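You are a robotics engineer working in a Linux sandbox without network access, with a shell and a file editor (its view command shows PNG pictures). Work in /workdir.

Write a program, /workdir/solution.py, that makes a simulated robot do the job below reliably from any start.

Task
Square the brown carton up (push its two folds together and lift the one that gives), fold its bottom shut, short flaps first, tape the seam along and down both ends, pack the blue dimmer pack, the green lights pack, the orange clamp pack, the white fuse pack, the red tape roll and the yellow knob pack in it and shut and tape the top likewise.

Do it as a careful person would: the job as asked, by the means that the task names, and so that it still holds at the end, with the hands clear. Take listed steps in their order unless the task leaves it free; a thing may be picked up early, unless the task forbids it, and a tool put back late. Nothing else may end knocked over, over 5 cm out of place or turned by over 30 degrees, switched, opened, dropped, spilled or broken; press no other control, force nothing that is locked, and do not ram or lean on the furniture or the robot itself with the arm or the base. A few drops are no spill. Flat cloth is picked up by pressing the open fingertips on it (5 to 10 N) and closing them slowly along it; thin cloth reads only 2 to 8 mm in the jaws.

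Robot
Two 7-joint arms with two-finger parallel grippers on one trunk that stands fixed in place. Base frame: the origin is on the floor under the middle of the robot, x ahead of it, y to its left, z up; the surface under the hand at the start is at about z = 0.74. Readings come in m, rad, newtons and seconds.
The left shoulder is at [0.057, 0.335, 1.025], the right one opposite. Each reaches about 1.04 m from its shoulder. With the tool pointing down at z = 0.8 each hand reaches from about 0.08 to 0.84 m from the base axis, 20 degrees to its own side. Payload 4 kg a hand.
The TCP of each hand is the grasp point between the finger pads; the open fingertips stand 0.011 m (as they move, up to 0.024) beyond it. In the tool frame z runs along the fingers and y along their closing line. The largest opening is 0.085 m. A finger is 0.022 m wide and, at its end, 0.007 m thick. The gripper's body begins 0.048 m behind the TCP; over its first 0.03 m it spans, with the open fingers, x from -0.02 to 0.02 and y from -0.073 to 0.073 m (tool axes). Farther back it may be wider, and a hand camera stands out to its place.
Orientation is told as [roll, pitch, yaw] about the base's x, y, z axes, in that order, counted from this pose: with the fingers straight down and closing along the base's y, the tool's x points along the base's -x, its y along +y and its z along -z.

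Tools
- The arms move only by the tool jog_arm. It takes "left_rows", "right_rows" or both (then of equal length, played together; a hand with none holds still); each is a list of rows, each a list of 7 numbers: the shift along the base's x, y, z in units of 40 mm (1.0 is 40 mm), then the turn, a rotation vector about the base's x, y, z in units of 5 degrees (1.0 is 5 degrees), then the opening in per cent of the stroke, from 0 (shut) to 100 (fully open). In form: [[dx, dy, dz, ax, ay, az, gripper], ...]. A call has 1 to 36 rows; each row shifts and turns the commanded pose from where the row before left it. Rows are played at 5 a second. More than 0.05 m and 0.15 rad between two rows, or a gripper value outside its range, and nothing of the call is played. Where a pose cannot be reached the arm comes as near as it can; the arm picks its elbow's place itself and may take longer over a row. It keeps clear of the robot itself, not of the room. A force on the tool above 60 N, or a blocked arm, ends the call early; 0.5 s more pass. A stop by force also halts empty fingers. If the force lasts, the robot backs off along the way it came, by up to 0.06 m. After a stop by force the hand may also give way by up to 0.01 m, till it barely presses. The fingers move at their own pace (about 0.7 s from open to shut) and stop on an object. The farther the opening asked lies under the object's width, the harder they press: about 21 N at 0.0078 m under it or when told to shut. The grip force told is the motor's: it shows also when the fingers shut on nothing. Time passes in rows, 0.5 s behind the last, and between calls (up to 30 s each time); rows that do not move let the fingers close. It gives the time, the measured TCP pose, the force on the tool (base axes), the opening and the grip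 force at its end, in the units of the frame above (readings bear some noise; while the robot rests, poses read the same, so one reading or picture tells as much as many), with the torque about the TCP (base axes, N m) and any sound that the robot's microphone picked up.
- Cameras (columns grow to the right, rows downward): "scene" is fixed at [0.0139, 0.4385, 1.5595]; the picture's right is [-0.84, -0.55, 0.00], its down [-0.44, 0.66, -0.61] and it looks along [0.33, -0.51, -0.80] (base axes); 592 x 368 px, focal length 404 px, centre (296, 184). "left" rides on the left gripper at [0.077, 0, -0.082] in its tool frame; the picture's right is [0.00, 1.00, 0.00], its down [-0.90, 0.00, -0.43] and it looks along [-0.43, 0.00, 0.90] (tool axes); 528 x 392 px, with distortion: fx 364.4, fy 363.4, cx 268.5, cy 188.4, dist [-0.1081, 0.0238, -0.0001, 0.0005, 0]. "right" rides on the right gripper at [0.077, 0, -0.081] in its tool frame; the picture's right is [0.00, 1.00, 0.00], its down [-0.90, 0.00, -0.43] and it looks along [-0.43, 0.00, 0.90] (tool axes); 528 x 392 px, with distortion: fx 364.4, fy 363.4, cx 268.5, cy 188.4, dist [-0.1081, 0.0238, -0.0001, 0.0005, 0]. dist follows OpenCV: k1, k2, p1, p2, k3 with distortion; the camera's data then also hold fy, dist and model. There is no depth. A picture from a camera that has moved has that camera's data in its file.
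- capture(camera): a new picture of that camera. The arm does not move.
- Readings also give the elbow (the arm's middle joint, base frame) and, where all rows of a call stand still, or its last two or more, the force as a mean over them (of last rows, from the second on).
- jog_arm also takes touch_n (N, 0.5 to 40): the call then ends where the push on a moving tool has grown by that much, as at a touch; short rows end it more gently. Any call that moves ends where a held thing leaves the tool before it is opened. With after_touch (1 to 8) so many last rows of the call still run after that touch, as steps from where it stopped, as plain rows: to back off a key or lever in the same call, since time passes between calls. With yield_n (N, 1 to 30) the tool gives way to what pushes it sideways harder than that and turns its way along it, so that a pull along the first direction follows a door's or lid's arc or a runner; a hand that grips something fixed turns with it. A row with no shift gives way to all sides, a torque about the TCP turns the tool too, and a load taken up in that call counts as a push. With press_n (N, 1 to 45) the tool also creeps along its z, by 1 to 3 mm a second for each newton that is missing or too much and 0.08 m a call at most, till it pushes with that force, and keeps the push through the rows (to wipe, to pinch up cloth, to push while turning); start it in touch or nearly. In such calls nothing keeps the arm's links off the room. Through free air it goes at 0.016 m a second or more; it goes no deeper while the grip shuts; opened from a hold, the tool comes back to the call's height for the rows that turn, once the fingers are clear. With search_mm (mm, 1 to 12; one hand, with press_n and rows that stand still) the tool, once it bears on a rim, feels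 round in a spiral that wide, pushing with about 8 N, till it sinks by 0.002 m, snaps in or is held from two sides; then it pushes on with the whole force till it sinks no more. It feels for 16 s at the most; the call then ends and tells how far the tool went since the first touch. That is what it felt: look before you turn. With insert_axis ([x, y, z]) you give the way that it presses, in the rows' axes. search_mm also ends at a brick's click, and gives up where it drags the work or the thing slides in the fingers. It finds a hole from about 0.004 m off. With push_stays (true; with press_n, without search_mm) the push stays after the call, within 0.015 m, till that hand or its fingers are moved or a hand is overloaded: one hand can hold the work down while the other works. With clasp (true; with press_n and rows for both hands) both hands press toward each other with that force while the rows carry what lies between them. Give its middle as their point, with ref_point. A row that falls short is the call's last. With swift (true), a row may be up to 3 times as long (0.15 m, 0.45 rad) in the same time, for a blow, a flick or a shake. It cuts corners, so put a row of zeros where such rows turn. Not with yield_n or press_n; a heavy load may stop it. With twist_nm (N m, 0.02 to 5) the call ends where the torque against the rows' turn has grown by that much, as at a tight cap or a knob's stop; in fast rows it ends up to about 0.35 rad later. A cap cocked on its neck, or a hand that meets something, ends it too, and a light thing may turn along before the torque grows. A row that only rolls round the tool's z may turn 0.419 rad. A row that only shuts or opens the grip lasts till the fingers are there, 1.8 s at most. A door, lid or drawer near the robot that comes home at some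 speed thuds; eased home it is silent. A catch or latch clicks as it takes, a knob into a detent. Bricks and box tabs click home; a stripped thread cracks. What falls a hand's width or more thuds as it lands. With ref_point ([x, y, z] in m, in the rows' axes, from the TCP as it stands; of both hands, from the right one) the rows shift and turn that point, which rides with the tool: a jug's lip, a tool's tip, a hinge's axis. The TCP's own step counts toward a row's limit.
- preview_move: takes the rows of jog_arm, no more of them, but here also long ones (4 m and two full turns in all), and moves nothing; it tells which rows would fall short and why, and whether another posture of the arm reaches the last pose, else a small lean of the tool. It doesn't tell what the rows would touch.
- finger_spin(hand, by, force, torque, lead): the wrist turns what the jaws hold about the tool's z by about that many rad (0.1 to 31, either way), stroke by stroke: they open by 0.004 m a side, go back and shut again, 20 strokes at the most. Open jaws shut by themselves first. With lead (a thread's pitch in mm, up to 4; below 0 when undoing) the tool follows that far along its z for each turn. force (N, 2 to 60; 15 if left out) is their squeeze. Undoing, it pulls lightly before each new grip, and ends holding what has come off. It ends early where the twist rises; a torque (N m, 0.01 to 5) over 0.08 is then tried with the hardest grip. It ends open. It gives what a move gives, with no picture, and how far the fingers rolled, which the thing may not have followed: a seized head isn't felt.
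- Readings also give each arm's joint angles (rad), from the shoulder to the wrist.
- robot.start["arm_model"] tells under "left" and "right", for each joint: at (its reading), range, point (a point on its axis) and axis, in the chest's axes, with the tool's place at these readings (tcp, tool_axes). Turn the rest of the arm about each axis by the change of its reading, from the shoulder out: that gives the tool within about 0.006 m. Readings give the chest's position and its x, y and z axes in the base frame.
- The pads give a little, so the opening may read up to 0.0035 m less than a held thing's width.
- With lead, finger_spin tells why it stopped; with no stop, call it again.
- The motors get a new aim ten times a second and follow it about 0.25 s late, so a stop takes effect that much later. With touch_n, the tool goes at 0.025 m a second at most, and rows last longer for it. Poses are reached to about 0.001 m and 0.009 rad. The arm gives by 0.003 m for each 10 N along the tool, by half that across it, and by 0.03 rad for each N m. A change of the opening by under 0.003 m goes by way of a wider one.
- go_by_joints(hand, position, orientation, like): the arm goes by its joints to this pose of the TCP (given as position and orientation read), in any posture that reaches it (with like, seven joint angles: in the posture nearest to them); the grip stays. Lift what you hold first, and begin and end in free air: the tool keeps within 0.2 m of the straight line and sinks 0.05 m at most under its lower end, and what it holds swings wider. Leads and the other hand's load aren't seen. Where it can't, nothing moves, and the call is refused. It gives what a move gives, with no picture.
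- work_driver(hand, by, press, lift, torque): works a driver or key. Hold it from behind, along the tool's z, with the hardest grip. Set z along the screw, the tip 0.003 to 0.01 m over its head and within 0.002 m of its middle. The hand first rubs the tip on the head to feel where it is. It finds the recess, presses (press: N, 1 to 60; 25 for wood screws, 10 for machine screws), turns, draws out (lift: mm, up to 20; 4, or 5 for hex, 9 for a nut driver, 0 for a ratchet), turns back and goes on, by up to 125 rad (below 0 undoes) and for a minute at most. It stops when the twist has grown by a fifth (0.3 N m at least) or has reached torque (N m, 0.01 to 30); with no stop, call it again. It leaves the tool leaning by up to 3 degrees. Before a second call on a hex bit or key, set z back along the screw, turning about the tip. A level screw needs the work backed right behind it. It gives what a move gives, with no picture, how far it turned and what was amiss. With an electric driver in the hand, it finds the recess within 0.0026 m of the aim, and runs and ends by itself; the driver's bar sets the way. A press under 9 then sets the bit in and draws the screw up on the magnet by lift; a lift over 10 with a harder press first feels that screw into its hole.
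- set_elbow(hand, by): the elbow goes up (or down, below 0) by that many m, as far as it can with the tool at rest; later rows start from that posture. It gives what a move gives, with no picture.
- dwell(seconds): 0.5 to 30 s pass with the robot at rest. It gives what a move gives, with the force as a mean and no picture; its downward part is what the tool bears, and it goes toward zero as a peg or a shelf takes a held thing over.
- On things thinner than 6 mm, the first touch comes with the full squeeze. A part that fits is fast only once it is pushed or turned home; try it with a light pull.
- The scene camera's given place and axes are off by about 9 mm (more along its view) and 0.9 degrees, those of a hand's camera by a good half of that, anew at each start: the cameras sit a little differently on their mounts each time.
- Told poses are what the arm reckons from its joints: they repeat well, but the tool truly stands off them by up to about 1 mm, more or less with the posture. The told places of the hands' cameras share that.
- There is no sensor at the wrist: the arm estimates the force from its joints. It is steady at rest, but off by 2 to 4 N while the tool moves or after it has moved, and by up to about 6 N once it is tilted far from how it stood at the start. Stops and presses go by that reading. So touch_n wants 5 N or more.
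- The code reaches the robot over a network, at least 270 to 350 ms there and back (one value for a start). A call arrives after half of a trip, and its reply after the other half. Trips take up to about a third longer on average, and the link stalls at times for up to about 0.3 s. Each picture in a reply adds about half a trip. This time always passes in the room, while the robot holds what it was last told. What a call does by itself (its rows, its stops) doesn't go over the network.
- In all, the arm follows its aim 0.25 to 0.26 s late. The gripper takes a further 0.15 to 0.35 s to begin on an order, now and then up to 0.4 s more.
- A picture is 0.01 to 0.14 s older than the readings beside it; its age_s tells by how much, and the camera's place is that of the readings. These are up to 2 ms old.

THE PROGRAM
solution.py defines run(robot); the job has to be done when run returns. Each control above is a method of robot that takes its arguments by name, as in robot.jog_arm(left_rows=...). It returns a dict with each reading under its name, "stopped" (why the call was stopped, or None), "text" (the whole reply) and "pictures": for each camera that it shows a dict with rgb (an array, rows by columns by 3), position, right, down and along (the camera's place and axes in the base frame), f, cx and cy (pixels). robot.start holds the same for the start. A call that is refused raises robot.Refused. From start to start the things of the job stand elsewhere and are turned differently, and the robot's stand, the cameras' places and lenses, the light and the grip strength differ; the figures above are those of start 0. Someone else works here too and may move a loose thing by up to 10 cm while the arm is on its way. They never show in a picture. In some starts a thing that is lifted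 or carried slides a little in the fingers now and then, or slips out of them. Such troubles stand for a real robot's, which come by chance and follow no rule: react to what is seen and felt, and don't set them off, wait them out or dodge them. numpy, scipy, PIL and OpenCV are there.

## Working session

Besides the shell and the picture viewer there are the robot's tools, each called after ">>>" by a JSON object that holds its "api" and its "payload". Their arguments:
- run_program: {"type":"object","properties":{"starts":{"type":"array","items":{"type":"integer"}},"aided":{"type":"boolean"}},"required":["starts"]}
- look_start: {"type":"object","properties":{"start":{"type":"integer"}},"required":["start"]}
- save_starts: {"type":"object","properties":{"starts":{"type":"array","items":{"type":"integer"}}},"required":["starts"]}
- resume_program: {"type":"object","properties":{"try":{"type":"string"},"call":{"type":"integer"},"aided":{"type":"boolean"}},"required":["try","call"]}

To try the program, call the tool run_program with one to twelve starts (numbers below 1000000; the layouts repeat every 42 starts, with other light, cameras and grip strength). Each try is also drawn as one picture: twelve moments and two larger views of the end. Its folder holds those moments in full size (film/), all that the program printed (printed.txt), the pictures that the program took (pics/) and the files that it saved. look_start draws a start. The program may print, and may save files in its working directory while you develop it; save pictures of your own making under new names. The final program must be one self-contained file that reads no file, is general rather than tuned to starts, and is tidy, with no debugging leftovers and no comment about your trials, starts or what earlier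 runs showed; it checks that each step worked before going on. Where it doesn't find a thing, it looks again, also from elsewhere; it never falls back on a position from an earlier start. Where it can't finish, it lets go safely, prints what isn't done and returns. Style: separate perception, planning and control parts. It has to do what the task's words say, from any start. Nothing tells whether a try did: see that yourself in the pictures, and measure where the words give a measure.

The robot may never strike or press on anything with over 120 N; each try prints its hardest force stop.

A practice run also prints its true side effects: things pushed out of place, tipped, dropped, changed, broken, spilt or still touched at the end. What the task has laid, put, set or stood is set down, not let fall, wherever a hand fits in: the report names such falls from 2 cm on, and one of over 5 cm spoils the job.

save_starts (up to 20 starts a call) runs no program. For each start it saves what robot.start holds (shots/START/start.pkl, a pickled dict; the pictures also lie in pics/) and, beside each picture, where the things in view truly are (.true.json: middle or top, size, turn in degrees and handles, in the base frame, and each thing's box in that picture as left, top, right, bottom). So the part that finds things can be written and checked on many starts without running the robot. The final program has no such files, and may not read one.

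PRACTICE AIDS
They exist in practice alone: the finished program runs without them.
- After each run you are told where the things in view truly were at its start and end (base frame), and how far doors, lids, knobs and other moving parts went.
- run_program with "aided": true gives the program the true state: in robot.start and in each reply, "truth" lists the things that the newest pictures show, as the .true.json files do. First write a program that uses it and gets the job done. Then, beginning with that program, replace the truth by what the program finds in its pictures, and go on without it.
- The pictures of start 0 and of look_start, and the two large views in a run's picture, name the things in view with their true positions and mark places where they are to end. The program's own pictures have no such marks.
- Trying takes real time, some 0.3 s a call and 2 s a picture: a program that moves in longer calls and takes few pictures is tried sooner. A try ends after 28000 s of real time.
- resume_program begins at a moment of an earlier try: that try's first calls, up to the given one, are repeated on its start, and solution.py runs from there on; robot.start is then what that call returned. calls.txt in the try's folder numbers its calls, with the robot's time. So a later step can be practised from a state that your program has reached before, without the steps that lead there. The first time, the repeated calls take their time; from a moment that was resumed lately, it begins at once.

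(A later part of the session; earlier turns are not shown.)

>>> {"api": "run_program", "payload": {"starts": [52,53,54,55,56,57], "aided": true}}

```text
start 52: the program ran to its end; ended at 637 s after 209 calls; force stops 0; side effects: none; picture: runs/052_start52/film.png
truly, at the start (base frame, m): brown carton middle [0.357, -0.136, 0.742], turned -97.0 degrees; blue dimmer pack middle [0.501, 0.144, 0.771], turned -87.0 degrees; brown carton inside top [0.312, -0.13, 0.814], turned -97.0 degrees; green lights pack middle [0.504, 0.038, 0.771], turned -91.0 degrees; orange clamp pack middle [0.401, 0.141, 0.766], turned -92.0 degrees; white fuse pack middle [0.404, 0.035, 0.762], turned -85.0 degrees; red tape roll middle [0.303, 0.139, 0.76], turned -89.0 degrees; yellow knob pack middle [0.306, 0.033, 0.765], turned -93.0 degrees; carton leaflet middle [0.654, -0.248, 0.873], turned -89.0 degrees; brown carton back top flap middle [0.425, -0.285, 0.751], turned to 0.0 degrees (shut 90.0, open 0.0); blue t-shirt middle [0.652, 0.333, 0.788], its own corners (two of the hem, then the upper outer ends) [[0.644, 0.428, 0.748], [0.671, 0.323, 0.746], [0.523, 0.414, 0.756], [0.712, 0.403, 0.745]], the middle of its top edge [0.62, 0.223, 0.748], 12% lying open; grey laundry basket middle [0.63, 0.325, 0.785], turned -180.0 degrees; goods board middle [0.402, 0.089, 0.745], turned -89.0 degrees; brown carton front top flap middle [0.442, -0.146, 0.742], turned to -0.0 degrees (shut 90.0, open 0.0); brown carton back wall middle [0.339, -0.274, 0.751], turned to 178.0 degrees (shut 90.0, open 0.0); brown carton left top flap middle [0.442, -0.116, 0.748], turned to 0.0 degrees (shut 90.0, open 0.0)
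truly, at the end (base frame, m): brown carton middle [0.381, -0.05, 0.764], turned -5.0 degrees; blue dimmer pack middle [0.501, 0.144, 0.771], turned -87.0 degrees; green lights pack middle [0.504, 0.038, 0.771], turned -91.0 degrees; orange clamp pack middle [0.401, 0.141, 0.766], turned -92.0 degrees; white fuse pack middle [0.404, 0.035, 0.762], turned -85.0 degrees; red tape roll middle [0.303, 0.139, 0.76], turned -89.0 degrees; yellow knob pack middle [0.306, 0.033, 0.765], turned -93.0 degrees; brown carton back bottom flap middle [0.373, -0.166, 0.835], turned to 52.0 degrees (shut 90.0, open 0.0); brown carton back wall middle [0.377, -0.114, 0.893], turned to 90.4 degrees (shut 90.0, open 0.0); brown carton right bottom flap middle [0.442, -0.131, 0.807], turned to 87.2 degrees (shut 90.0, open 0.0); brown carton front bottom flap middle [0.375, -0.127, 0.757], turned to 52.0 degrees (shut 90.0, open 0.0); brown carton right wall middle [0.481, -0.091, 0.829], turned to 89.6 degrees (shut 90.0, open 0.0); brown carton back top flap middle [0.383, -0.037, 0.931], turned to 0.3 degrees (shut 90.0, open 0.0); brown carton left wall middle [0.278, -0.074, 0.829], turned to 89.6 degrees (shut 90.0, open 0.0); brown carton right top flap middle [0.487, -0.017, 0.865], turned to 0.0 degrees (shut 90.0, open 0.0); carton leaflet middle [0.654, -0.248, 0.873], turned -89.0 degrees
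truly, parts that move: brown carton back top flap turns from 90 (shut) to 0 (open) degrees: 0 at the start, -0.5 to 0.3 on the way, 0.3 at the end; brown carton front top flap turns from 90 (shut) to 0 (open) degrees: -0 at the start, -0.4 to 1.7 on the way, -0.4 at the end; brown carton back wall turns from 90 (shut) to 0 (open) degrees: 178 at the start, 45 to 178 on the way, 90.4 at the end; brown carton left top flap turns from 90 (shut) to 0 (open) degrees: 0 at the start, 0 to 0.4 on the way, 0.4 at the end; brown carton left wall turns from 90 (shut) to 0 (open) degrees: 2 at the start, 2 to 135 on the way, 89.6 at the end; brown carton right bottom flap turns from 90 (shut) to 0 (open) degrees: -0 at the start, -0 to 95.1 on the way, 87.2 at the end; brown carton back bottom flap turns from 90 (shut) to 0 (open) degrees: 0 at the start, -20.4 to 90.3 on the way, 52 at the end; brown carton left bottom flap turns from 90 (shut) to 0 (open) degrees: 0 at the start, 0 to 96.9 on the way, 87.2 at the end

start 53: the program ran to its end; ended at 900 s after 322 calls; force stops 0; side effects: none; picture: runs/052_start53/film.png
truly, at the start (base frame, m): brown carton middle [0.364, -0.23, 0.742], turned -85.0 degrees; blue dimmer pack middle [0.49, 0.092, 0.771], turned -88.0 degrees; brown carton inside top [0.319, -0.234, 0.813], turned -85.0 degrees; green lights pack middle [0.49, -0.014, 0.771], turned -92.0 degrees; orange clamp pack middle [0.39, 0.092, 0.766], turned -93.0 degrees; white fuse pack middle [0.39, -0.014, 0.762], turned -86.0 degrees; red tape roll middle [0.292, 0.092, 0.76], turned -90.0 degrees; yellow knob pack middle [0.292, -0.014, 0.765], turned -94.0 degrees; blue tape gun middle [0.409, -0.639, 0.769], turned -7.0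 degrees; brown carton right top flap middle [0.46, -0.393, 0.744], turned to -0.0 degrees (shut 90.0, open 0.0); brown carton back top flap middle [0.462, -0.363, 0.751], turned to 0.0 degrees (shut 90.0, open 0.0); carton leaflet middle [0.65, -0.291, 0.873], turned -86.0 degrees; brown carton back wall middle [0.376, -0.37, 0.751], turned to 178.0 degrees (shut 90.0, open 0.0); goods board middle [0.39, 0.04, 0.745], turned -90.0 degrees; brown carton back bottom flap middle [0.29, -0.377, 0.751], turned to 0.0 degrees (shut 90.0, open 0.0); star leaflet middle [0.891, -0.525, 0.873], turned -90.0 degrees
truly, at the end (base frame, m): brown carton middle [0.355, -0.197, 0.792], turned 45.0 degrees; blue tape gun middle [0.4, -0.638, 0.769], turned -7.0 degrees
truly, parts that move: brown carton right top flap turns from 90 (shut) to 0 (open) degrees: -0 at the start, -0 to 93.4 on the way, 90 at the end; brown carton back top flap turns from 90 (shut) to 0 (open) degrees: 0 at the start, -22.8 to 90.3 on the way, 90.2 at the end; brown carton back wall turns from 90 (shut) to 0 (open) degrees: 178 at the start, 45 to 178 on the way, 90.8 at the end; brown carton back bottom flap turns from 90 (shut) to 0 (open) degrees: 0 at the start, -21.2 to 90.3 on the way, 90 at the end; brown carton front top flap turns from 90 (shut) to 0 (open) degrees: 0 at the start, -20.3 to 90.3 on the way, 90.3 at the end; brown carton left top flap turns from 90 (shut) to 0 (open) degrees: 0 at the start, 0 to 93.4 on the way, 90 at the end; brown carton left wall turns from 90 (shut) to 0 (open) degrees: 2 at the start, 2 to 135 on the way, 89.2 at the end; brown carton left bottom flap turns from 90 (shut) to 0 (open) degrees: 0 at the start, 0 to 90 on the way, 89.7 at the end

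start 54: the program ran to its end; ended at 114 s after 42 calls; force stops 0; side effects: none; picture: runs/052_start54/film.png
truly, at the start (base frame, m): brown carton middle [0.507, -0.161, 0.742], turned -68.0 degrees; blue dimmer pack middle [0.64, 0.19, 0.771], turned -87.0 degrees; brown carton inside top [0.466, -0.177, 0.813], turned -68.0 degrees; green lights pack middle [0.642, 0.084, 0.771], turned -91.0 degrees; orange clamp pack middle [0.54, 0.188, 0.766], turned -92.0 degrees; white fuse pack middle [0.542, 0.082, 0.762], turned -85.0 degrees; red tape roll middle [0.442, 0.186, 0.76], turned -89.0 degrees; yellow knob pack middle [0.444, 0.08, 0.765], turned -93.0 degrees; brown carton back bottom flap middle [0.479, -0.323, 0.751], turned to 0.0 degrees (shut 90.0, open 0.0); brown carton back wall middle [0.559, -0.29, 0.751], turned to 178.0 degrees (shut 90.0, open 0.0); brown carton front bottom flap middle [0.427, -0.193, 0.742], turned to 0.0 degrees (shut 90.0, open 0.0); brown carton left bottom flap middle [0.419, -0.163, 0.748], turned to 0.0 degrees (shut 90.0, open 0.0); brown carton left wall middle [0.496, -0.133, 0.748], turned to 2.0 degrees (shut 90.0, open 0.0); goods board middle [0.541, 0.136, 0.745], turned -89.0 degrees; brown carton back top flap middle [0.639, -0.258, 0.751], turned to 0.0 degrees (shut 90.0, open 0.0); brown carton front top flap middle [0.587, -0.129, 0.742], turned to 0.0 degrees (shut 90.0, open 0.0)
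truly, at the end (base frame, m): brown carton middle [0.506, -0.261, 0.742], turned -90.0 degrees; blue dimmer pack middle [0.64, 0.19, 0.771], turned -87.0 degrees; green lights pack middle [0.642, 0.084, 0.771], turned -91.0 degrees; orange clamp pack middle [0.54, 0.188, 0.766], turned -92.0 degrees; brown carton back wall middle [0.506, -0.273, 0.885], turned to 95.1 degrees (shut 90.0, open 0.0); brown carton back bottom flap middle [0.42, -0.274, 0.885], turned to 0.0 degrees (shut 90.0, open 0.0); brown carton back top flap middle [0.593, -0.273, 0.885], turned to 0.0 degrees (shut 90.0, open 0.0); brown carton right wall middle [0.507, -0.369, 0.813], turned to 84.9 degrees (shut 90.0, open 0.0); brown carton right bottom flap middle [0.425, -0.37, 0.813], turned to 0.0 degrees (shut 90.0, open 0.0); brown carton right top flap middle [0.59, -0.368, 0.813], turned to 0.0 degrees (shut 90.0, open 0.0); brown carton left wall middle [0.506, -0.165, 0.814], turned to 84.9 degrees (shut 90.0, open 0.0); brown carton left bottom flap middle [0.423, -0.166, 0.814], turned to 0.0 degrees (shut 90.0, open 0.0); brown carton left top flap middle [0.588, -0.165, 0.814], turned to 0.0 degrees (shut 90.0, open 0.0); brown carton front bottom flap middle [0.42, -0.262, 0.742], turned to 0.1 degrees (shut 90.0, open 0.0); brown carton front top flap middle [0.593, -0.26, 0.742], turned to 0.2 degrees (shut 90.0, open 0.0); blue tape gun middle [0.56, -0.524, 0.769], turned 0.0 degrees
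truly, parts that move: brown carton back bottom flap turns from 90 (shut) to 0 (open) degrees: 0 at the start, 0 to 0 on the way, 0 at the end; brown carton back wall turns from 90 (shut) to 0 (open) degrees: 178 at the start, 45 to 178 on the way, 95.1 at the end; brown carton front bottom flap turns from 90 (shut) to 0 (open) degrees: 0 at the start, 0 to 0.1 on the way, 0.1 at the end; brown carton left bottom flap turns from 90 (shut) to 0 (open) degrees: 0 at the start, 0 to 0 on the way, 0 at the end; brown carton left wall turns from 90 (shut) to 0 (open) degrees: 2 at the start, 2 to 135 on the way, 84.9 at the end; brown carton back top flap turns from 90 (shut) to 0 (open) degrees: 0 at the start, 0 to 0 on the way, 0 at the end; brown carton front top flap turns from 90 (shut) to 0 (open) degrees: 0 at the start, 0 to 0.2 on the way, 0.2 at the end; brown carton left top flap turns from 90 (shut) to 0 (open) degrees: 0 at the start, 0 to 0 on the way, 0 at the end

start 55: the program ran to its end; ended at 897 s after 313 calls; force stops 0; side effects: none; picture: runs/052_start55/film.png
truly, at the start (base frame, m): brown carton middle [0.394, -0.144, 0.742], turned -85.0 degrees; blue dimmer pack middle [0.273, 0.27, 0.771], turned 8.0 degrees; brown carton inside top [0.35, -0.149, 0.813], turned -85.0 degrees; green lights pack middle [0.379, 0.282, 0.771], turned 4.0 degrees; orange clamp pack middle [0.285, 0.171, 0.766], turned 3.0 degrees; white fuse pack middle [0.39, 0.183, 0.762], turned 10.0 degrees; red tape roll middle [0.296, 0.074, 0.76], turned 6.0 degrees; yellow knob pack middle [0.401, 0.085, 0.765], turned 2.0 degrees; carton leaflet middle [0.656, -0.214, 0.873], turned -84.0 degrees; brown carton back top flap middle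 [0.493, -0.276, 0.751], turned to 0.0 degrees (shut 90.0, open 0.0); brown carton front top flap middle [0.48, -0.136, 0.742], turned to 0.0 degrees (shut 90.0, open 0.0); brown carton back wall middle [0.407, -0.284, 0.751], turned to 178.0 degrees (shut 90.0, open 0.0); brown carton left top flap middle [0.473, -0.107, 0.748], turned to 0.0 degrees (shut 90.0, open 0.0); goods board middle [0.336, 0.177, 0.745], turned 6.0 degrees; brown carton left wall middle [0.391, -0.114, 0.748], turned to 2.0 degrees (shut 90.0, open 0.0); blue t-shirt middle [0.652, 0.383, 0.788], its own corners (two of the hem, then the upper outer ends) [[0.644, 0.478, 0.748], [0.671, 0.373, 0.746], [0.523, 0.464, 0.756], [0.712, 0.453, 0.745]], the middle of its top edge [0.62, 0.273, 0.748], 12% lying open
truly, at the end (base frame, m): brown carton middle [0.296, -0.113, 0.792], turned 65.0 degrees; blue tape gun middle [0.401, -0.549, 0.769], turned -3.0 degrees
truly, parts that move: brown carton back top flap turns from 90 (shut) to 0 (open) degrees: 0 at the start, -19.6 to 90.1 on the way, 90 at the end; brown carton front top flap turns from 90 (shut) to 0 (open) degrees: 0 at the start, -19.9 to 90.3 on the way, 90.3 at the end; brown carton back wall turns from 90 (shut) to 0 (open) degrees: 178 at the start, 45 to 178 on the way, 90.1 at the end; brown carton left top flap turns from 90 (shut) to 0 (open) degrees: 0 at the start, 0 to 93.9 on the way, 89.9 at the end; brown carton left wall turns from 90 (shut) to 0 (open) degrees: 2 at the start, 2 to 135 on the way, 89.9 at the end; brown carton back bottom flap turns from 90 (shut) to 0 (open) degrees: 0 at the start, -21 to 90.4 on the way, 90 at the end; brown carton left bottom flap turns from 90 (shut) to 0 (open) degrees: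 0 at the start, 0 to 90.5 on the way, 89.7 at the end; brown carton front bottom flap turns from 90 (shut) to 0 (open) degrees: 0 at the start, -19.8 to 90.4 on the way, 90 at the end

start 56: the program ran to its end; ended at 963 s after 353 calls; force stops 0; side effects: none; picture: runs/052_start56/film.png
truly, at the start (base frame, m): brown carton middle [0.405, -0.139, 0.742], turned -86.0 degrees; blue dimmer pack middle [0.49, 0.142, 0.771], turned -88.0 degrees; brown carton inside top [0.361, -0.142, 0.813], turned -86.0 degrees; green lights pack middle [0.49, 0.036, 0.771], turned -92.0 degrees; orange clamp pack middle [0.39, 0.142, 0.766], turned -93.0 degrees; white fuse pack middle [0.39, 0.036, 0.762], turned -86.0 degrees; red tape roll middle [0.292, 0.142, 0.76], turned -90.0 degrees; yellow knob pack middle [0.292, 0.036, 0.765], turned -94.0 degrees; carton leaflet middle [0.66, -0.245, 0.873], turned -90.0 degrees; brown carton back top flap middle [0.5, -0.273, 0.751], turned to 0.0 degrees (shut 90.0, open 0.0); brown carton back wall middle [0.414, -0.279, 0.751], turned to 178.0 degrees (shut 90.0, open 0.0); goods board middle [0.39, 0.09, 0.745], turned -90.0 degrees; blue t-shirt middle [0.652, 0.333, 0.788], its own corners (two of the hem, then the upper outer ends) [[0.644, 0.428, 0.748], [0.671, 0.323, 0.746], [0.523, 0.414, 0.756], [0.712, 0.403, 0.745]], the middle of its top edge [0.62, 0.223, 0.748], 12% lying open; grey laundry basket middle [0.63, 0.325, 0.785], turned -180.0 degrees; brown carton front top flap middle [0.491, -0.134, 0.742], turned to 0.0 degrees (shut 90.0, open 0.0); brown carton left top flap middle [0.486, -0.104, 0.748], turned to 0.0 degrees (shut 90.0, open 0.0)
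truly, at the end (base frame, m): brown carton middle [0.359, -0.147, 0.792], turned 51.0 degrees; blue tape gun middle [0.401, -0.571, 0.769], turned 0.0 degrees
truly, parts that move: brown carton back top flap turns from 90 (shut) to 0 (open) degrees: 0 at the start, -22.2 to 90.3 on the way, 90.2 at the end; brown carton back wall turns from 90 (shut) to 0 (open) degrees: 178 at the start, 45 to 178 on the way, 91.2 at the end; brown carton front top flap turns from 90 (shut) to 0 (open) degrees: 0 at the start, -22.3 to 90.3 on the way, 90.3 at the end; brown carton left top flap turns from 90 (shut) to 0 (open) degrees: 0 at the start, -0.8 to 94.2 on the way, 90 at the end; brown carton back bottom flap turns from 90 (shut) to 0 (open) degrees: 0 at the start, -21 to 90.3 on the way, 90 at the end; brown carton left wall turns from 90 (shut) to 0 (open) degrees: 2 at the start, 2 to 135 on the way, 88.8 at the end; brown carton left bottom flap turns from 90 (shut) to 0 (open) degrees: 0 at the start, -0.1 to 90 on the way, 89.7 at the end; brown carton front bottom flap turns from 90 (shut) to 0 (open) degrees: 0 at the start, -20.7 to 90.4 on the way, 90 at the end

start 57: the program ran to its end; ended at 822 s after 300 calls; force stops 0; side effects: none; picture: runs/052_start57/film.png
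truly, at the start (base frame, m): brown carton middle [0.457, -0.199, 0.742], turned -81.0 degrees; blue dimmer pack middle [0.583, 0.143, 0.771], turned -87.0 degrees; brown carton inside top [0.412, -0.206, 0.813], turned -81.0 degrees; green lights pack middle [0.584, 0.037, 0.771], turned -91.0 degrees; orange clamp pack middle [0.483, 0.141, 0.766], turned -92.0 degrees; white fuse pack middle [0.484, 0.035, 0.762], turned -85.0 degrees; red tape roll middle [0.385, 0.14, 0.76], turned -89.0 degrees; yellow knob pack middle [0.386, 0.034, 0.765], turned -93.0 degrees; brown carton back wall middle [0.478, -0.337, 0.751], turned to 178.0 degrees (shut 90.0, open 0.0); goods board middle [0.483, 0.089, 0.745], turned -89.0 degrees; brown carton left wall middle [0.452, -0.169, 0.748], turned to 2.0 degrees (shut 90.0, open 0.0); brown carton back top flap middle [0.564, -0.324, 0.751], turned to 0.0 degrees (shut 90.0, open 0.0); brown carton back bottom flap middle [0.393, -0.351, 0.751], turned to 0.0 degrees (shut 90.0, open 0.0); brown carton front top flap middle [0.542, -0.186, 0.742], turned to 0.0 degrees (shut 90.0, open 0.0); brown carton left top flap middle [0.533, -0.156, 0.748], turned to 0.0 degrees (shut 90.0, open 0.0); brown carton front bottom flap middle [0.371, -0.212, 0.742], turned to 0.0 degrees (shut 90.0, open 0.0)
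truly, at the end (base frame, m): brown carton middle [0.437, -0.143, 0.792], turned 33.0 degrees; blue tape gun middle [0.485, -0.604, 0.769], turned 1.0 degrees
truly, parts that move: brown carton back wall turns from 90 (shut) to 0 (open) degrees: 178 at the start, 45 to 178 on the way, 92 at the end; brown carton left wall turns from 90 (shut) to 0 (open) degrees: 2 at the start, 2 to 135 on the way, 88 at the end; brown carton back top flap turns from 90 (shut) to 0 (open) degrees: 0 at the start, -18.7 to 90.3 on the way, 90.2 at the end; brown carton back bottom flap turns from 90 (shut) to 0 (open) degrees: 0 at the start, -20.6 to 90.3 on the way, 90 at the end; brown carton front top flap turns from 90 (shut) to 0 (open) degrees: 0 at the start, -21.6 to 90.3 on the way, 90.3 at the end; brown carton left top flap turns from 90 (shut) to 0 (open) degrees: 0 at the start, 0 to 93.6 on the way, 90 at the end; brown carton front bottom flap turns from 90 (shut) to 0 (open) degrees: 0 at the start, -21.6 to 90.4 on the way, 90 at the end; brown carton left bottom flap turns from 90 (shut) to 0 (open) degrees: 0 at the start, 0 to 93 on the way, 89.7 at the end
```

```bash
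cd /workdir; cat > dig.sh <<'EOF'
#!/bin/bash
# digest of runs: ./dig.sh 052 [pattern]
for d in /workdir/runs/$1*; do echo "== $(basename $d)"; grep -E "TROUBLE|FAILED|NOT FOUND|moved|TEXT|REFUSED|DONE|STEP 14|cost 100${2:+|$2}" $d/out.txt | cut -c1-${W:-190}; done
EOF
chmod +x dig.sh; ./dig.sh 052
```

```text
== 052_start52
[20 34s] NOT FOUND blue dimmer p l [0.305 0.083] -1 off 97 e0.15 c0.89 s1.00 err [-195.6  -60.5    0.    85.8] 
[28 75s]   plan square_up lay_ready 2.0s cost 100.0 []
[34 93s] moved FLAT 5 e0.40 c1.10 s0.56 true [-2.2  1.3  0.   0.4]
  [46] TEXT ['stopped in row 4 (left hand): the held thing left the tool; the commanded pose is now the measured one']
[62 204s] moved LYING 9 e0.34 c1.16 s0.67 true [-1.6 -2.2  0.  -0.2]
[71 235s] moved LYING 9 e0.31 c1.12 s0.65 true [-4.4 -1.4  0.   0.4]
[76 246s] moved LYING 13 e0.28 c1.11 s0.71 true [-3.6 -3.8  0.   0.2]
  [79] TEXT ['stopped in row 3 (left hand): the held thing left the tool; the commanded pose is now the measured one']
[147 446s] moved BOTTOM_FOLDED 6 e0.25 c0.96 s0.79 true [-1.   1.7  0.   0. ]
  [153] TEXT ['stopped in row 3 (left hand): the held thing left the tool; the commanded pose is now the measured one']
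  [165] TEXT ['stopped in row 11 (left hand): the held thing left the tool; the commanded pose is now the measured one']
[189 569s] moved BOTTOM_TAPED 9 e0.29 c0.83 s0.85 true [-7.3 -4.2  0.  -0.1]
[194 584s] moved BOTTOM_TAPED 9 e0.28 c0.83 s0.85 true [-4.9 -4.6  0.   0.1]
  [198] TEXT ['stopped in row 3 (left hand): the held thing left the tool; the commanded pose is now the measured one']
[203 616s] NOT FOUND OPEN l [ 0.377 -0.138] -5 off 4 e0.09 c0.98 s1.00 [ 0  2  0  0 50] 
[205 622s] NOT FOUND OPEN l [ 0.372 -0.137] -5 off 2 e0.12 c0.98 s1.00 [ 5  3  0  1 48] 
[207 628s] NOT FOUND OPEN l [ 0.379 -0.07 ] -4 off 69 e0.14 c1.00 s1.00 [ 0  2  1  0 -3] 
[209 636s] NOT FOUND OPEN l [ 0.378 -0.07 ] -2 off 74 e0.10 c1.01 s1.00 [ 4  0  0  1 -4] 
[209 636s] FAILED (Trouble('the carton is not to be seen as it should be'), ['turn_over', 'carry', 'find'])
== 052_start53
[39 132s] moved LYING 9 e0.34 c1.19 s0.63 true [-0.3 -2.8  0.  -0. ]
[44 144s] moved LYING 7 e0.38 c1.22 s0.62 true [-0.3 -3.6  0.  -0.3]
  [47] TEXT ['stopped in row 3 (right hand): the held thing left the tool; the commanded pose is now the measured one']
[75 225s] moved TUBE 10 e0.39 c0.90 s0.49 true [ 4.9 -1.4  0.  -2.1]
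  [116] TEXT ['stopped in row 3 (left hand): the held thing left the tool; the commanded pose is now the measured one']
  [126] TEXT ['heard: snap']
[135 386s]   plan tape check_tape 0.1s cost 100.0 []
[137 391s]   plan tape check_tape 0.0s cost 100.0 []
  [153] TEXT ['stopped in row 3 (left hand): the held thing left the tool; the commanded pose is now the measured one']
[188 562s]   plan do pack 0.0s cost 100.0 []
[188 562s]   plan do pack 1.8s cost 100.0 []
[190 572s]   plan do pack 0.0s cost 100.0 []
[200 594s]   plan do pack 0.4s cost 100.0 []
[210 616s]   plan do pack 0.4s cost 100.0 []
[220 635s]   plan do pack 0.8s cost 100.0 []
[230 655s]   plan do pack 0.0s cost 100.0 []
[246 692s] moved OPEN 5 e0.24 c0.85 s0.78 true [ 4.3 -2.2  0.  -0.2]
  [296] TEXT ['stopped in row 3 (left hand): the held thing left the tool; the commanded pose is now the measured one']
  [306] TEXT ['heard: snap, rip, snap, rip, snap, rip, snap, rip']
  [307] TEXT ['stopped in row 11 (left hand): the held thing left the tool; the commanded pose is now the measured one']
[318 882s]   plan tape check_tape 0.0s cost 100.0 []
[320 891s] STEP 14 take the hands away call 320 cpu 146 real 1258
[322 900s] DONE
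== 052_start54
[32 82s] moved FLAT 5 e0.40 c1.18 s0.75 true [ 0.2 -1.2  0.  -0. ]
  [35] TEXT ['stopped in row 10 (left hand): the held thing left the tool; the commanded pose is now the measured one']
[42 113s] FAILED (Trouble('there is no room on the table that the arms reach'), ['stand_up', 'station', '_spy_easiest', 'easiest'])
== 052_start55
[20 36s] NOT FOUND blue dimmer p l [0.351 0.071] -90 off 163 e0.18 c0.87 s1.00 err [  77.5 -198.7  -11.    82.4] 
[31 79s] moved FLAT 5 e0.38 c1.10 s0.81 true [-4.5 -1.4  0.  -0.1]
[38 97s] moved FLAT 6 e0.49 c1.16 s0.74 true [ 0.5 -1.5  0.  -1. ]
  [41] TEXT ['stopped in row 10 (left hand): the held thing left the tool; the commanded pose is now the measured one']
[51 157s] moved LYING 2 e0.31 c1.13 s0.64 true [-1.7 -8.1  0.   0. ]
  [54] TEXT ['stopped in row 3 (left hand): the held thing left the tool; the commanded pose is now the measured one']
[84 255s] moved TUBE 4 e0.45 c0.90 s0.50 true [ 2.  -2.3  0.   0.3]
  [121] TEXT ['stopped in row 3 (left hand): the held thing left the tool; the commanded pose is now the measured one']
  [132] TEXT ['heard: snap']
  [133] TEXT ['stopped in row 11 (left hand): the held thing left the tool; the commanded pose is now the measured one']
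[144 422s]   plan tape check_tape 0.0s cost 100.0 []
  [160] TEXT ['stopped in row 3 (left hand): the held thing left the tool; the commanded pose is now the measured one']
[171 524s]   plan turn_over spread_long_flaps 5.9s cost 100.0 []
[191 588s]   plan do pack 0.8s cost 100.0 []
[252 735s] moved TOP_BEGUN 2 e0.24 c0.92 s0.72 true [-7.6  1.7  0.  -0.4]
  [286] TEXT ['stopped in row 3 (left hand): the held thing left the tool; the commanded pose is now the measured one']
  [297] TEXT ['heard: snap']
  [298] TEXT ['stopped in row 11 (left hand): the held thing left the tool; the commanded pose is now the measured one']
[309 883s]   plan tape check_tape 0.0s cost 100.0 []
[311 888s] STEP 14 take the hands away call 311 cpu 148 real 1264
[313 897s] DONE
== 052_start56
  [36] TEXT ['stopped in row 5 (left hand): the held thing left the tool; the commanded pose is now the measured one']
  [38] TEXT ['stopped in row 10 (right hand): the held thing left the tool; the commanded pose is now the measured one']
[49 159s] moved LYING 8 e0.36 c1.10 s0.66 true [-1.6 -4.5  0.   0.6]
[54 171s] moved LYING 5 e0.38 c1.13 s0.66 true [-2.8 -3.3  0.   0.4]
  [57] TEXT ['stopped in row 3 (left hand): the held thing left the tool; the commanded pose is now the measured one']
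[74 223s] moved TUBE 26 e0.37 c0.76 s0.63 true [  9.2 -10.5   0.   -5.1]
  [131] TEXT ['stopped in row 3 (left hand): the held thing left the tool; the commanded pose is now the measured one']
  [142] TEXT ['heard: snap']
  [143] TEXT ['stopped in row 11 (left hand): the held thing left the tool; the commanded pose is now the measured one']
[154 437s]   plan tape check_tape 0.0s cost 100.0 []
  [170] TEXT ['stopped in row 3 (right hand): the held thing left the tool; the commanded pose is now the measured one']
[209 607s]   plan do pack 1.6s cost 100.0 []
  [238] TEXT ['stopped in row 8 (left hand): the held thing left the tool; the commanded pose is now the measured one']
[238 674s] TROUBLE the left hand has lost its hold ['pack', 'play', '<lambda>', 'check_hold']
[292 804s] moved TOP_BEGUN 1 e0.23 c0.76 s0.90 true [-7.6  5.   0.   0.9]
  [326] TEXT ['stopped in row 3 (left hand): the held thing left the tool; the commanded pose is now the measured one']
  [337] TEXT ['heard: snap, rip, snap, rip, snap, rip, snap']
  [338] TEXT ['stopped in row 11 (left hand): the held thing left the tool; the commanded pose is now the measured one']
[349 948s]   plan tape check_tape 0.0s cost 100.0 []
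[351 956s] STEP 14 take the hands away call 351 cpu 160 real 1386
[353 963s] DONE
== 052_start57
  [36] TEXT ['stopped in row 5 (left hand): the held thing left the tool; the commanded pose is now the measured one']
  [38] TEXT ['stopped in row 10 (right hand): the held thing left the tool; the commanded pose is now the measured one']
[46 135s] moved LYING 3 e0.36 c1.11 s0.63 true [-0.4 -4.7  0.  -0.2]
  [49] TEXT ['stopped in row 3 (left hand): the held thing left the tool; the commanded pose is now the measured one']
  [110] TEXT ['stopped in row 3 (left hand): the held thing left the tool; the commanded pose is now the measured one']
  [119] TEXT ['heard: snap']
  [120] TEXT ['stopped in row 11 (left hand): the held thing left the tool; the commanded pose is now the measured one']
[129 362s]   plan tape check_tape 0.0s cost 100.0 []
[131 367s]   plan tape check_tape 0.0s cost 100.0 []
  [146] TEXT ['stopped in row 3 (right hand): the held thing left the tool; the commanded pose is now the measured one']
[236 644s] moved OPEN 4 e0.44 c0.88 s0.39 true [-0.3 -3.   0.   0.1]
  [277] TEXT ['stopped in row 3 (left hand): the held thing left the tool; the commanded pose is now the measured one']
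  [286] TEXT ['heard: snap']
  [287] TEXT ['stopped in row 11 (left hand): the held thing left the tool; the commanded pose is now the measured one']
[296 807s]   plan tape check_tape 0.0s cost 100.0 []
[296 807s]   plan tape check_tape 0.0s cost 100.0 []
[296 807s]   plan tape check_tape 0.5s cost 100.0 []
[298 813s] STEP 14 take the hands away call 298 cpu 134 real 1133
[300 822s] DONE
```

```bash
cd /workdir; sed -n '/STEP 3/,$p' runs/052_start52/out.txt | cut -c1-200
```

```text
[102 313s] STEP 3 fold its bottom shut call 102 cpu 99 real 412
[106 326s] spread L F[ 5. -5.  2.] e[-0. -2.  2.] w0.0 R F[-4.  2.  4.] e[-2.  1.  1.] w0.0
[110 339s] find TUBE l [ 0.424 -0.134] 44 off 1 e0.31 c0.90 s1.00 [ 2  0 -8 -1 -6] err [-1.3  0.1  0.  -0.6] 
[117 355s] start L F[6. 4. 1.] e[ 2.  2. -0.] w0.0 R F[-5. -5.  1.] e[-2. -1. -1.] w0.0
[122 375s] find BOTTOM_BEGUN l [ 0.424 -0.134] 43 off 3 e0.45 c0.92 s1.00 [ 2 81 -8 87 -6] err [-1.7  0.5  0.  -0.5] 
[129 401s] find BOTTOM_FOLDED l [ 0.423 -0.133] 43 off 3 e0.53 c0.96 s1.00 [ 2 86 46 89 46] err [-1.   1.7  0.   0. ] 
[129 401s] STEP 4 tape its bottom call 129 cpu 113 real 521
[131 408s] find GUN r [ 0.552 -0.623] -5 off 3 e0.55 c0.56 s1.00 err [0.6 2.9 0.  0.3] 
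[135 416s] gripped L F[1. 0. 0.] e[ 0.  0. -0.] w84.7 R F[-1.  1.  0.] e[-0.  0.  0.] w22.0
[138 424s] lifted L F[1. 0. 1.] e[ 0.  0. -0.] w84.7 R F[-1. -0. -4.] e[ 0.  1. -1.] w22.0
[138 424s] 21.4
[139 424s]    hand 0.23 0.24 [-6. -2. 13.] 4.0
[139 424s] in hand [0. 0. 0.] 0.0 true [-0.  0.  1.] -5.4
[147 446s] moved BOTTOM_FOLDED 6 e0.25 c0.96 s0.79 true [-1.   1.7  0.   0. ]
[148 446s]    hand 0.22 0.22 [-0. -2. -2.] -7.5
[148 446s] in hand [0. 0. 0.] 0.0 true [-1. -0.  1.] -5.2
[149 451s] straddled L F[ 0.  0. 16.] e[ 1. -1.  9.] w73.5 R F[-0. -2. -3.] e[-0.  0.  0.] w22.0
[151 456s] lag 0.0103 0.0
[151 456s] far L F[ 0.  1. 15.] e[ 0. -1. 10.] w73.5 R F[ 6.  3. -2.] e[2. 2. 2.] w22.0
[152 461s] half L F[ 0.  2. 13.] e[ 1. -1.  9.] w73.5 R F[1. 0. 7.] e[-1.  1.  7.] w22.0
  [153] TEXT ['stopped in row 3 (left hand): the held thing left the tool; the commanded pose is now the measured one']
[154 464s] elbow [0.0258] [0.0258]
[156 473s] along L F[ 1.  0. -0.] e[-0. -0. -2.] w70.5 R F[0. 2. 5.] e[-0.  0.  2.] w22.4
[156 473s] elbow [0.2531] [0.048]
[159 480s] steadied L F[-1.  4. 23.] e[ 1. -2. 13.] w42.4 R F[ 1. -1.  5.] e[1. 0. 2.] w22.4
[160 480s]    hand 0.14 0.17 [-7. -2. 19.] 12.5
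[160 480s] in hand [0. 0. 0.] 0.0 true [-0.  0.  3.] -3.5
[162 486s] lag 0.0046 0.0
[162 486s] near L F[-2.  4. 24.] e[ 2. -2. 13.] w41.2 R F[-4. -4. -3.] e[-2. -0. -2.] w23.2
[163 488s] leg L F[-1.  4. 23.] e[ 2. -2. 13.] w41.2 R F[-4. -2. -1.] e[-2. -1.  0.] w23.2
[164 491s] cut L F[ 3.  2. 23.] e[ 5.  0. 13.] w42.4 R F[-8. -8. -3.] e[-4. -2. -0.] w24.3
[164 491s] []
  [165] TEXT ['stopped in row 11 (left hand): the held thing left the tool; the commanded pose is now the measured one']
[166 495s] []
[168 500s]    hand 0.23 0.23 [-4.  1.  3.] -1.2
[168 500s] in hand [0. 0. 0.] 0.0 true [-3.  0.  2.] -2.3
[174 515s] find BOTTOM_TAPED l [ 0.423 -0.136] 43 off 4 e0.25 c0.71 s1.00 [ 0 90 90 90 90] err [-7.3 -4.2  0.  -0.1] 
[174 515s] seam 0.17
[178 524s] tape 1 0.06 0.014
[178 524s]   plan tape check_tape 0.1s cost 5.0 [('l', '2.7', 5, 1, 1)]
[180 532s] tape -1 0.28 0.014
[180 532s] STEP 5 turn it over call 180 cpu 120 real 711
[180 532s]   spot turn_over 6.6s [ 0.378 -0.142] -5 0.0 [0.1 0.4]
[180 532s]   plan turn_over carry 2.3s cost 5.6 [('l', '2.0', 0, 0, 1), ('r', '3.6', 1, 1, 1)]
[180 532s]   plan turn_over carry 2.2s cost 5.2 [('l', '1.8', 0, 0, 1), ('r', '3.4', 1, 1, 1)]
[180 532s]   plan turn_over carry 2.1s cost 5.4 [('l', '2.2', 1, 0, 1), ('r', '3.2', 1, 1, 1)]
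[189 569s] moved BOTTOM_TAPED 9 e0.29 c0.83 s0.85 true [-7.3 -4.2  0.  -0.1]
[191 574s] find BOTTOM_TAPED l [ 0.426 -0.137] 43 off 3 e0.23 c0.71 s1.00 [ 0 90 90 90 90] err [-4.9 -4.6  0.   0.1] 
[194 584s] moved BOTTOM_TAPED 9 e0.28 c0.83 s0.85 true [-4.9 -4.6  0.   0.1]
[195 588s] clasped L F[-8. 10.  3.] e[-3.  3. -2.] w61.2 R F[  7. -10.   1.] e[ 5. -6.  1.] w60.8
[197 600s] landed L F[-0. 12.  4.] e[2. 5. 1.] w61.9 R F[ -2. -15.   7.] e[ 1. -7.  1.] w62.3
  [198] TEXT ['stopped in row 3 (left hand): the held thing left the tool; the commanded pose is now the measured one']
[201 610s] find OPEN l [ 0.373 -0.138] -5 off 29 e0.19 c0.98 s1.00 [-2 -2  0  4 51] 
[203 616s] NOT FOUND OPEN l [ 0.377 -0.138] -5 off 4 e0.09 c0.98 s1.00 [ 0  2  0  0 50] 
[205 622s] NOT FOUND OPEN l [ 0.372 -0.137] -5 off 2 e0.12 c0.98 s1.00 [ 5  3  0  1 48] 
[207 628s] NOT FOUND OPEN l [ 0.379 -0.07 ] -4 off 69 e0.14 c1.00 s1.00 [ 0  2  1  0 -3] 
[209 636s] NOT FOUND OPEN l [ 0.378 -0.07 ] -2 off 74 e0.10 c1.01 s1.00 [ 4  0  0  1 -4] 
[209 636s] FAILED (Trouble('the carton is not to be seen as it should be'), ['turn_over', 'carry', 'find'])
```

View /workdir/runs/052_start52/film.png

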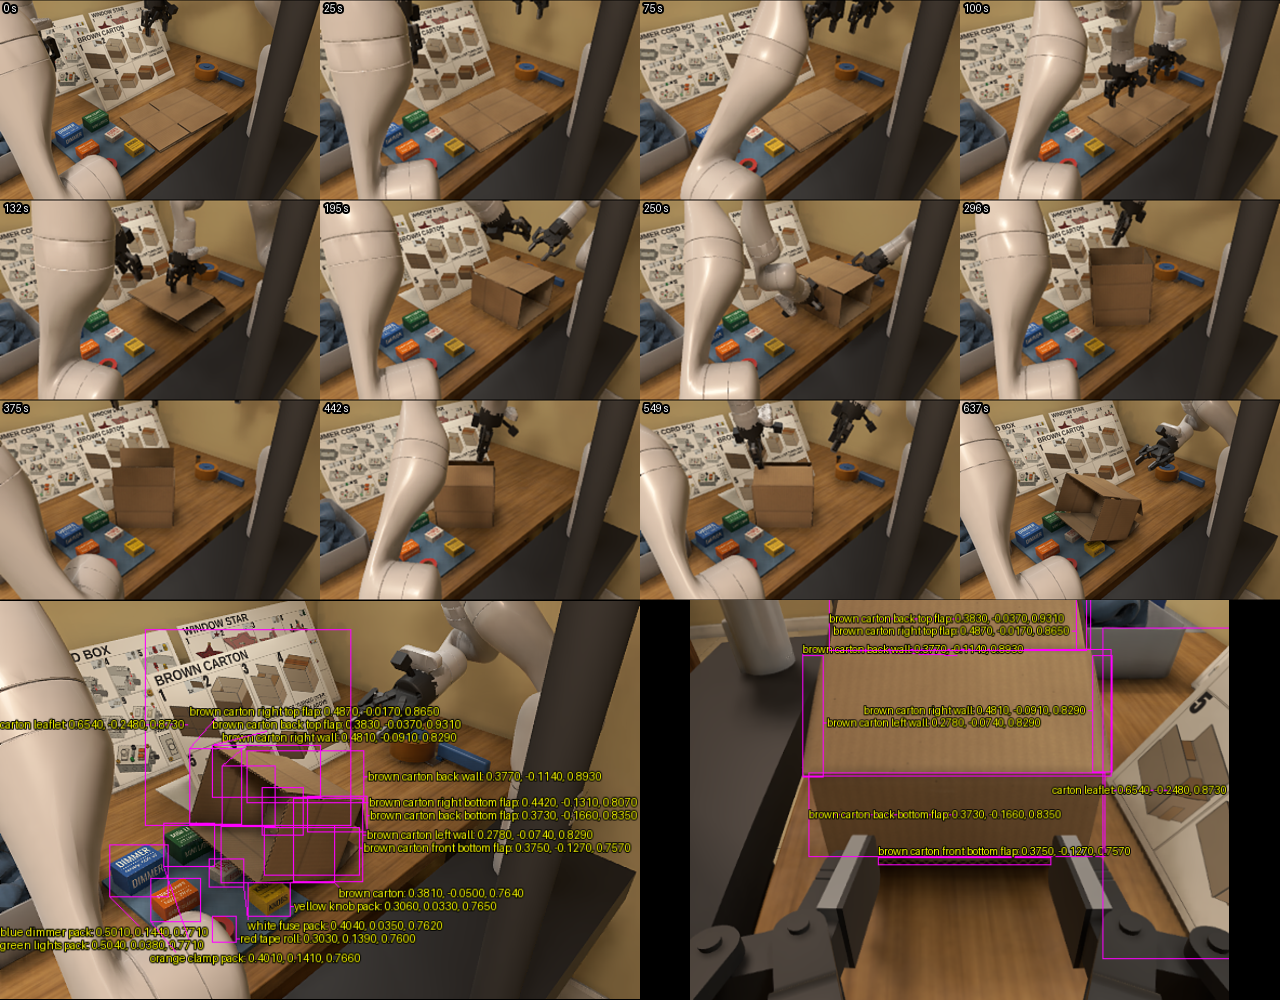

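```bash
cd /workdir; for n in 52 53 55 56 57; do echo == $n; sed -n '/STEP 4/,/STEP 5/p;/STEP 13/,$p' runs/052_start$n/out.txt | grep -E "in hand|lag|'rip|\[\]|seam|tape -?1|gripped|find GUN" | sed 's/L F.*R F/F/; s/in hand .* true/grip/; s/'"'rip', "'/r/g; s/^\[\([0-9]*\) [0-9]*s\]/\1/; s/find GUN.*err/gun err/' | tr '\n' '|' | cut -c1-1100; echo; done; ls runs/052_start52/pics | grep png | tr '\n' ' '
```

```text
== 52
131 gun err [0.6 2.9 0.  0.3] |135 gripped F[-1.  1.  0.] e[-0.  0.  0.] w22.0|139 grip [-0.  0.  1.] -5.4|148 grip [-1. -0.  1.] -5.2|151 lag 0.0103 0.0|160 grip [-0.  0.  3.] -3.5|162 lag 0.0046 0.0|164 []|166 []|168 grip [-3.  0.  2.] -2.3|174 seam 0.17|178 tape 1 0.06 0.014|180 tape -1 0.28 0.014|

== 53
96 gun err [ 0.5 -0.3  0.  -0. ] |100 gripped F[ 0. -0. -1.] e[-1.  0. -1.] w21.9|104 grip [-1.  0.  0.] 0.3|111 grip [-1.  0. -1.] 0.7|114 lag 0.0102 0.0|121 grip [ 0. -0. -0.] 0.5|123 lag 0.0083 0.0|124 lag 0.0056 -0.002287625033143923|126 [rrrrrrrrrr'snap']|127 [rrrrrrrrrr'snap']|129 grip [-1.  0. -1.] 1.3|135 seam 1.0|135   plan tape check_tape 0.1s cost 100.0 []|137 tape 1 1.0 0.06|137   plan tape check_tape 0.0s cost 100.0 []|139 tape -1 0.94 0.064|276 gun err [ 0.9  0.1  0.  -0. ] |280 gripped F[ 0. -2. -0.] e[-0.  1.  0.] w21.9|284 grip [ 0.  0. -0.] -0.2|290 grip [ 0.  0. -0.] -0.1|293 lag 0.0112 0.0|294 lag 0.0091 -0.001747664923594107|301 grip [-0.  0. -1.] -0.0|303 lag 0.0082 0.0|304 lag 0.0057 -0.0022400439225352363|306 [rrrrrrrrrrrr'snap', r'snap', r'snap', r'snap', 'rip']|308 [rrrrrrrrrrrr'snap', r'snap', r'snap', r'snap', 'rip']|310 grip [-0.  0. -1.] 1.1|316 seam 1.0|318 tape 1 1.0 0.088|318   plan tape check_tape 0.0s cost 100.0 []|320 tape -1 1.0 0.088|

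== 55
100 gun err [1.1 1.6 0.  0.6] |104 gripped F[-0. -1.  2.] e[-0.  1. -0.] w22.1|108 grip [ 0.  0. -0.] 0.2|115 grip [-0.  0. -0.] -0.2|118 lag 0.0126 0.0|119 lag 0.0099 -0.003121642274756132|128 grip [ 0.  0. -1.] 0.2|130 lag 0.0056 0.0|132 [rrrrrrrrrrr'snap']|134 [rrrrrrrrrrr'snap']|136 grip [-0. -0. -1.] 0.4|142 seam 1.0|144 tape 1 0.61 0.062|144   plan tape check_tape 0.0s cost 100.0 []|146 tape -1 0.94 0.058|263 gun err [1.7 2.4 0.  0.8] |267 gripped F[-0. -0.  0.] e[-0. -0.  0.] w22.1|271 grip [ 0. -0.  0.] -0.1|280 grip [-0.  0. -1.] -0.7|283 lag 0.0114 0.0|284 lag 0.0093 -0.001884196704392719|293 grip [ 0. -0. -0.] -0.1|295 lag 0.0074 0.0|297 [rrrrrrrrrrrr'snap']|299 [rrrrrrrrrrrr'snap']|301 grip [ 0.  0. -1.] 0.2|307 seam 1.0|309 tape 1 1.0 0.088|309   plan tape check_tape 0.0s cost 100.0 []|311 tape -1 0.89 0.088|

== 56
110 gun err [0.  2.2 0.  0.2] |114 gripped F[ 1. -2.  0.] e[-0. -0.  1.] w21.9|118 grip [ 0.  0. -0.] -0.2|125 grip [-1.  0. -1.] -0.2|128 lag 0.0112 0.0|129 lag 0.0101 -0.0016549396757296192|138 grip [ 0.  0. -1.] -0.4|140 lag 0.0074 0.0|142 [rrrrrrrrrr'snap']|144 [rrrrrrrrrr'snap']|146 grip [-1.  0. -2.] 0.8|152 seam 1.0|154 tape 1 0.67 0.06|154   plan tape check_tape 0.0s cost 100.0 []|156 tape -1 1.0 0.062|305 gun err [0.4 1.6 0.  0.2] |309 gripped F[ 0. -1.  2.] e[-0.  0.  1.] w21.9|313 grip [-0. -0. -0.] -0.4|320 grip [-1. -0. -1.] -1.0|323 lag 0.0118 0.0|324 lag 0.0097 -0.002277459470805633|333 grip [ 0.  0. -1.] -0.5|335 lag 0.0073 0.0|337 [rrrrrrrrrrr'snap', r'snap', r'snap', r'snap']|339 [rrrrrrrrrrr'snap', r'snap', r'snap', r'snap']|341 grip [-0.  0. -2.] 0.2|347 seam 1.0|349 tape 1 0.72 0.088|349   plan tape check_tape 0.0s cost 100.0 []|351 tape -1 1.0 0.088|

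== 57
90 gun err [ 1.3 -0.1  0.  -0. ] |94 gripped F[0. 1. 2.] e[-0.  0. -1.] w22.1|98 grip [ 1.  0. -0.] -0.9|104 grip [ 1.  0. -1.] -0.7|107 lag 0.0112 0.0|108 lag 0.0096 -0.0016729527114911647|115 grip [ 0.  0. -0.] -1.1|117 lag 0.0055 0.0|119 [rrrrrrrrrr'snap']|121 [rrrrrrrrrr'snap']|123 grip [ 0.  0. -1.] 1.0|129 seam 1.0|129   plan tape check_tape 0.0s cost 100.0 []|131 tape 1 1.0 0.06|131   plan tape check_tape 0.0s cost 100.0 []|133 tape -1 0.89 0.062|257 gun err [ 1.3 -0.3  0.  -0.3] |261 gripped F[1. 1. 2.] e[ 0. -0. -0.] w22.1|265 grip [0. 0. 1.] -1.3|271 grip [ 1.  0. -0.] -1.3|274 lag 0.011 0.0|275 lag 0.0098 -0.0015496590091041394|282 grip [1. 0. 0.] -1.1|284 lag 0.0068 0.0|286 [rrrrrrrrrrr'snap']|288 [rrrrrrrrrrr'snap']|290 grip [ 1.  0. -0.] 0.6|296 seam 0.89|296   plan tape check_tape 0.0s cost 100.0 []|296   plan tape check_tape 0.0s cost 100.0 []|296   plan tape check_tape 0.5s cost 100.0 []|298 tape -1 1.0 0.088|

000_left.png 000_right.png 000_scene.png 002_left.png 003_right.png 006_left.png 007_right.png 009_right.png 012_left.png 013_right.png 015_left.png 016_right.png 019_left.png 020_right.png 023_left.png 024_right.png 027_left.png 029_left.png 032_left.png 035_left.png 042_left.png 043_right.png 048_left.png 052_right.png 053_left.png 065_left.png 067_left.png 078_right.png 079_left.png 082_left.png 089_left.png 090_right.png 093_left.png 095_left.png 096_right.png 106_right.png 108_right.png 115_left.png 117_left.png 120_right.png 127_left.png 129_left.png 130_right.png 136_left.png 140_left.png 141_right.png 150_left.png 152_left.png 153_right.png 158_left.png 160_right.png 162_right.png 169_right.png 178_left.png 179_right.png 192_right.png 201_right.png 207_left.png 212_left.png 214_right.png 223_left.png 224_right.png 226_left.png 229_left.png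 230_right.png 237_left.png 240_left.png 242_left.png 244_left.png 246_left.png 
```

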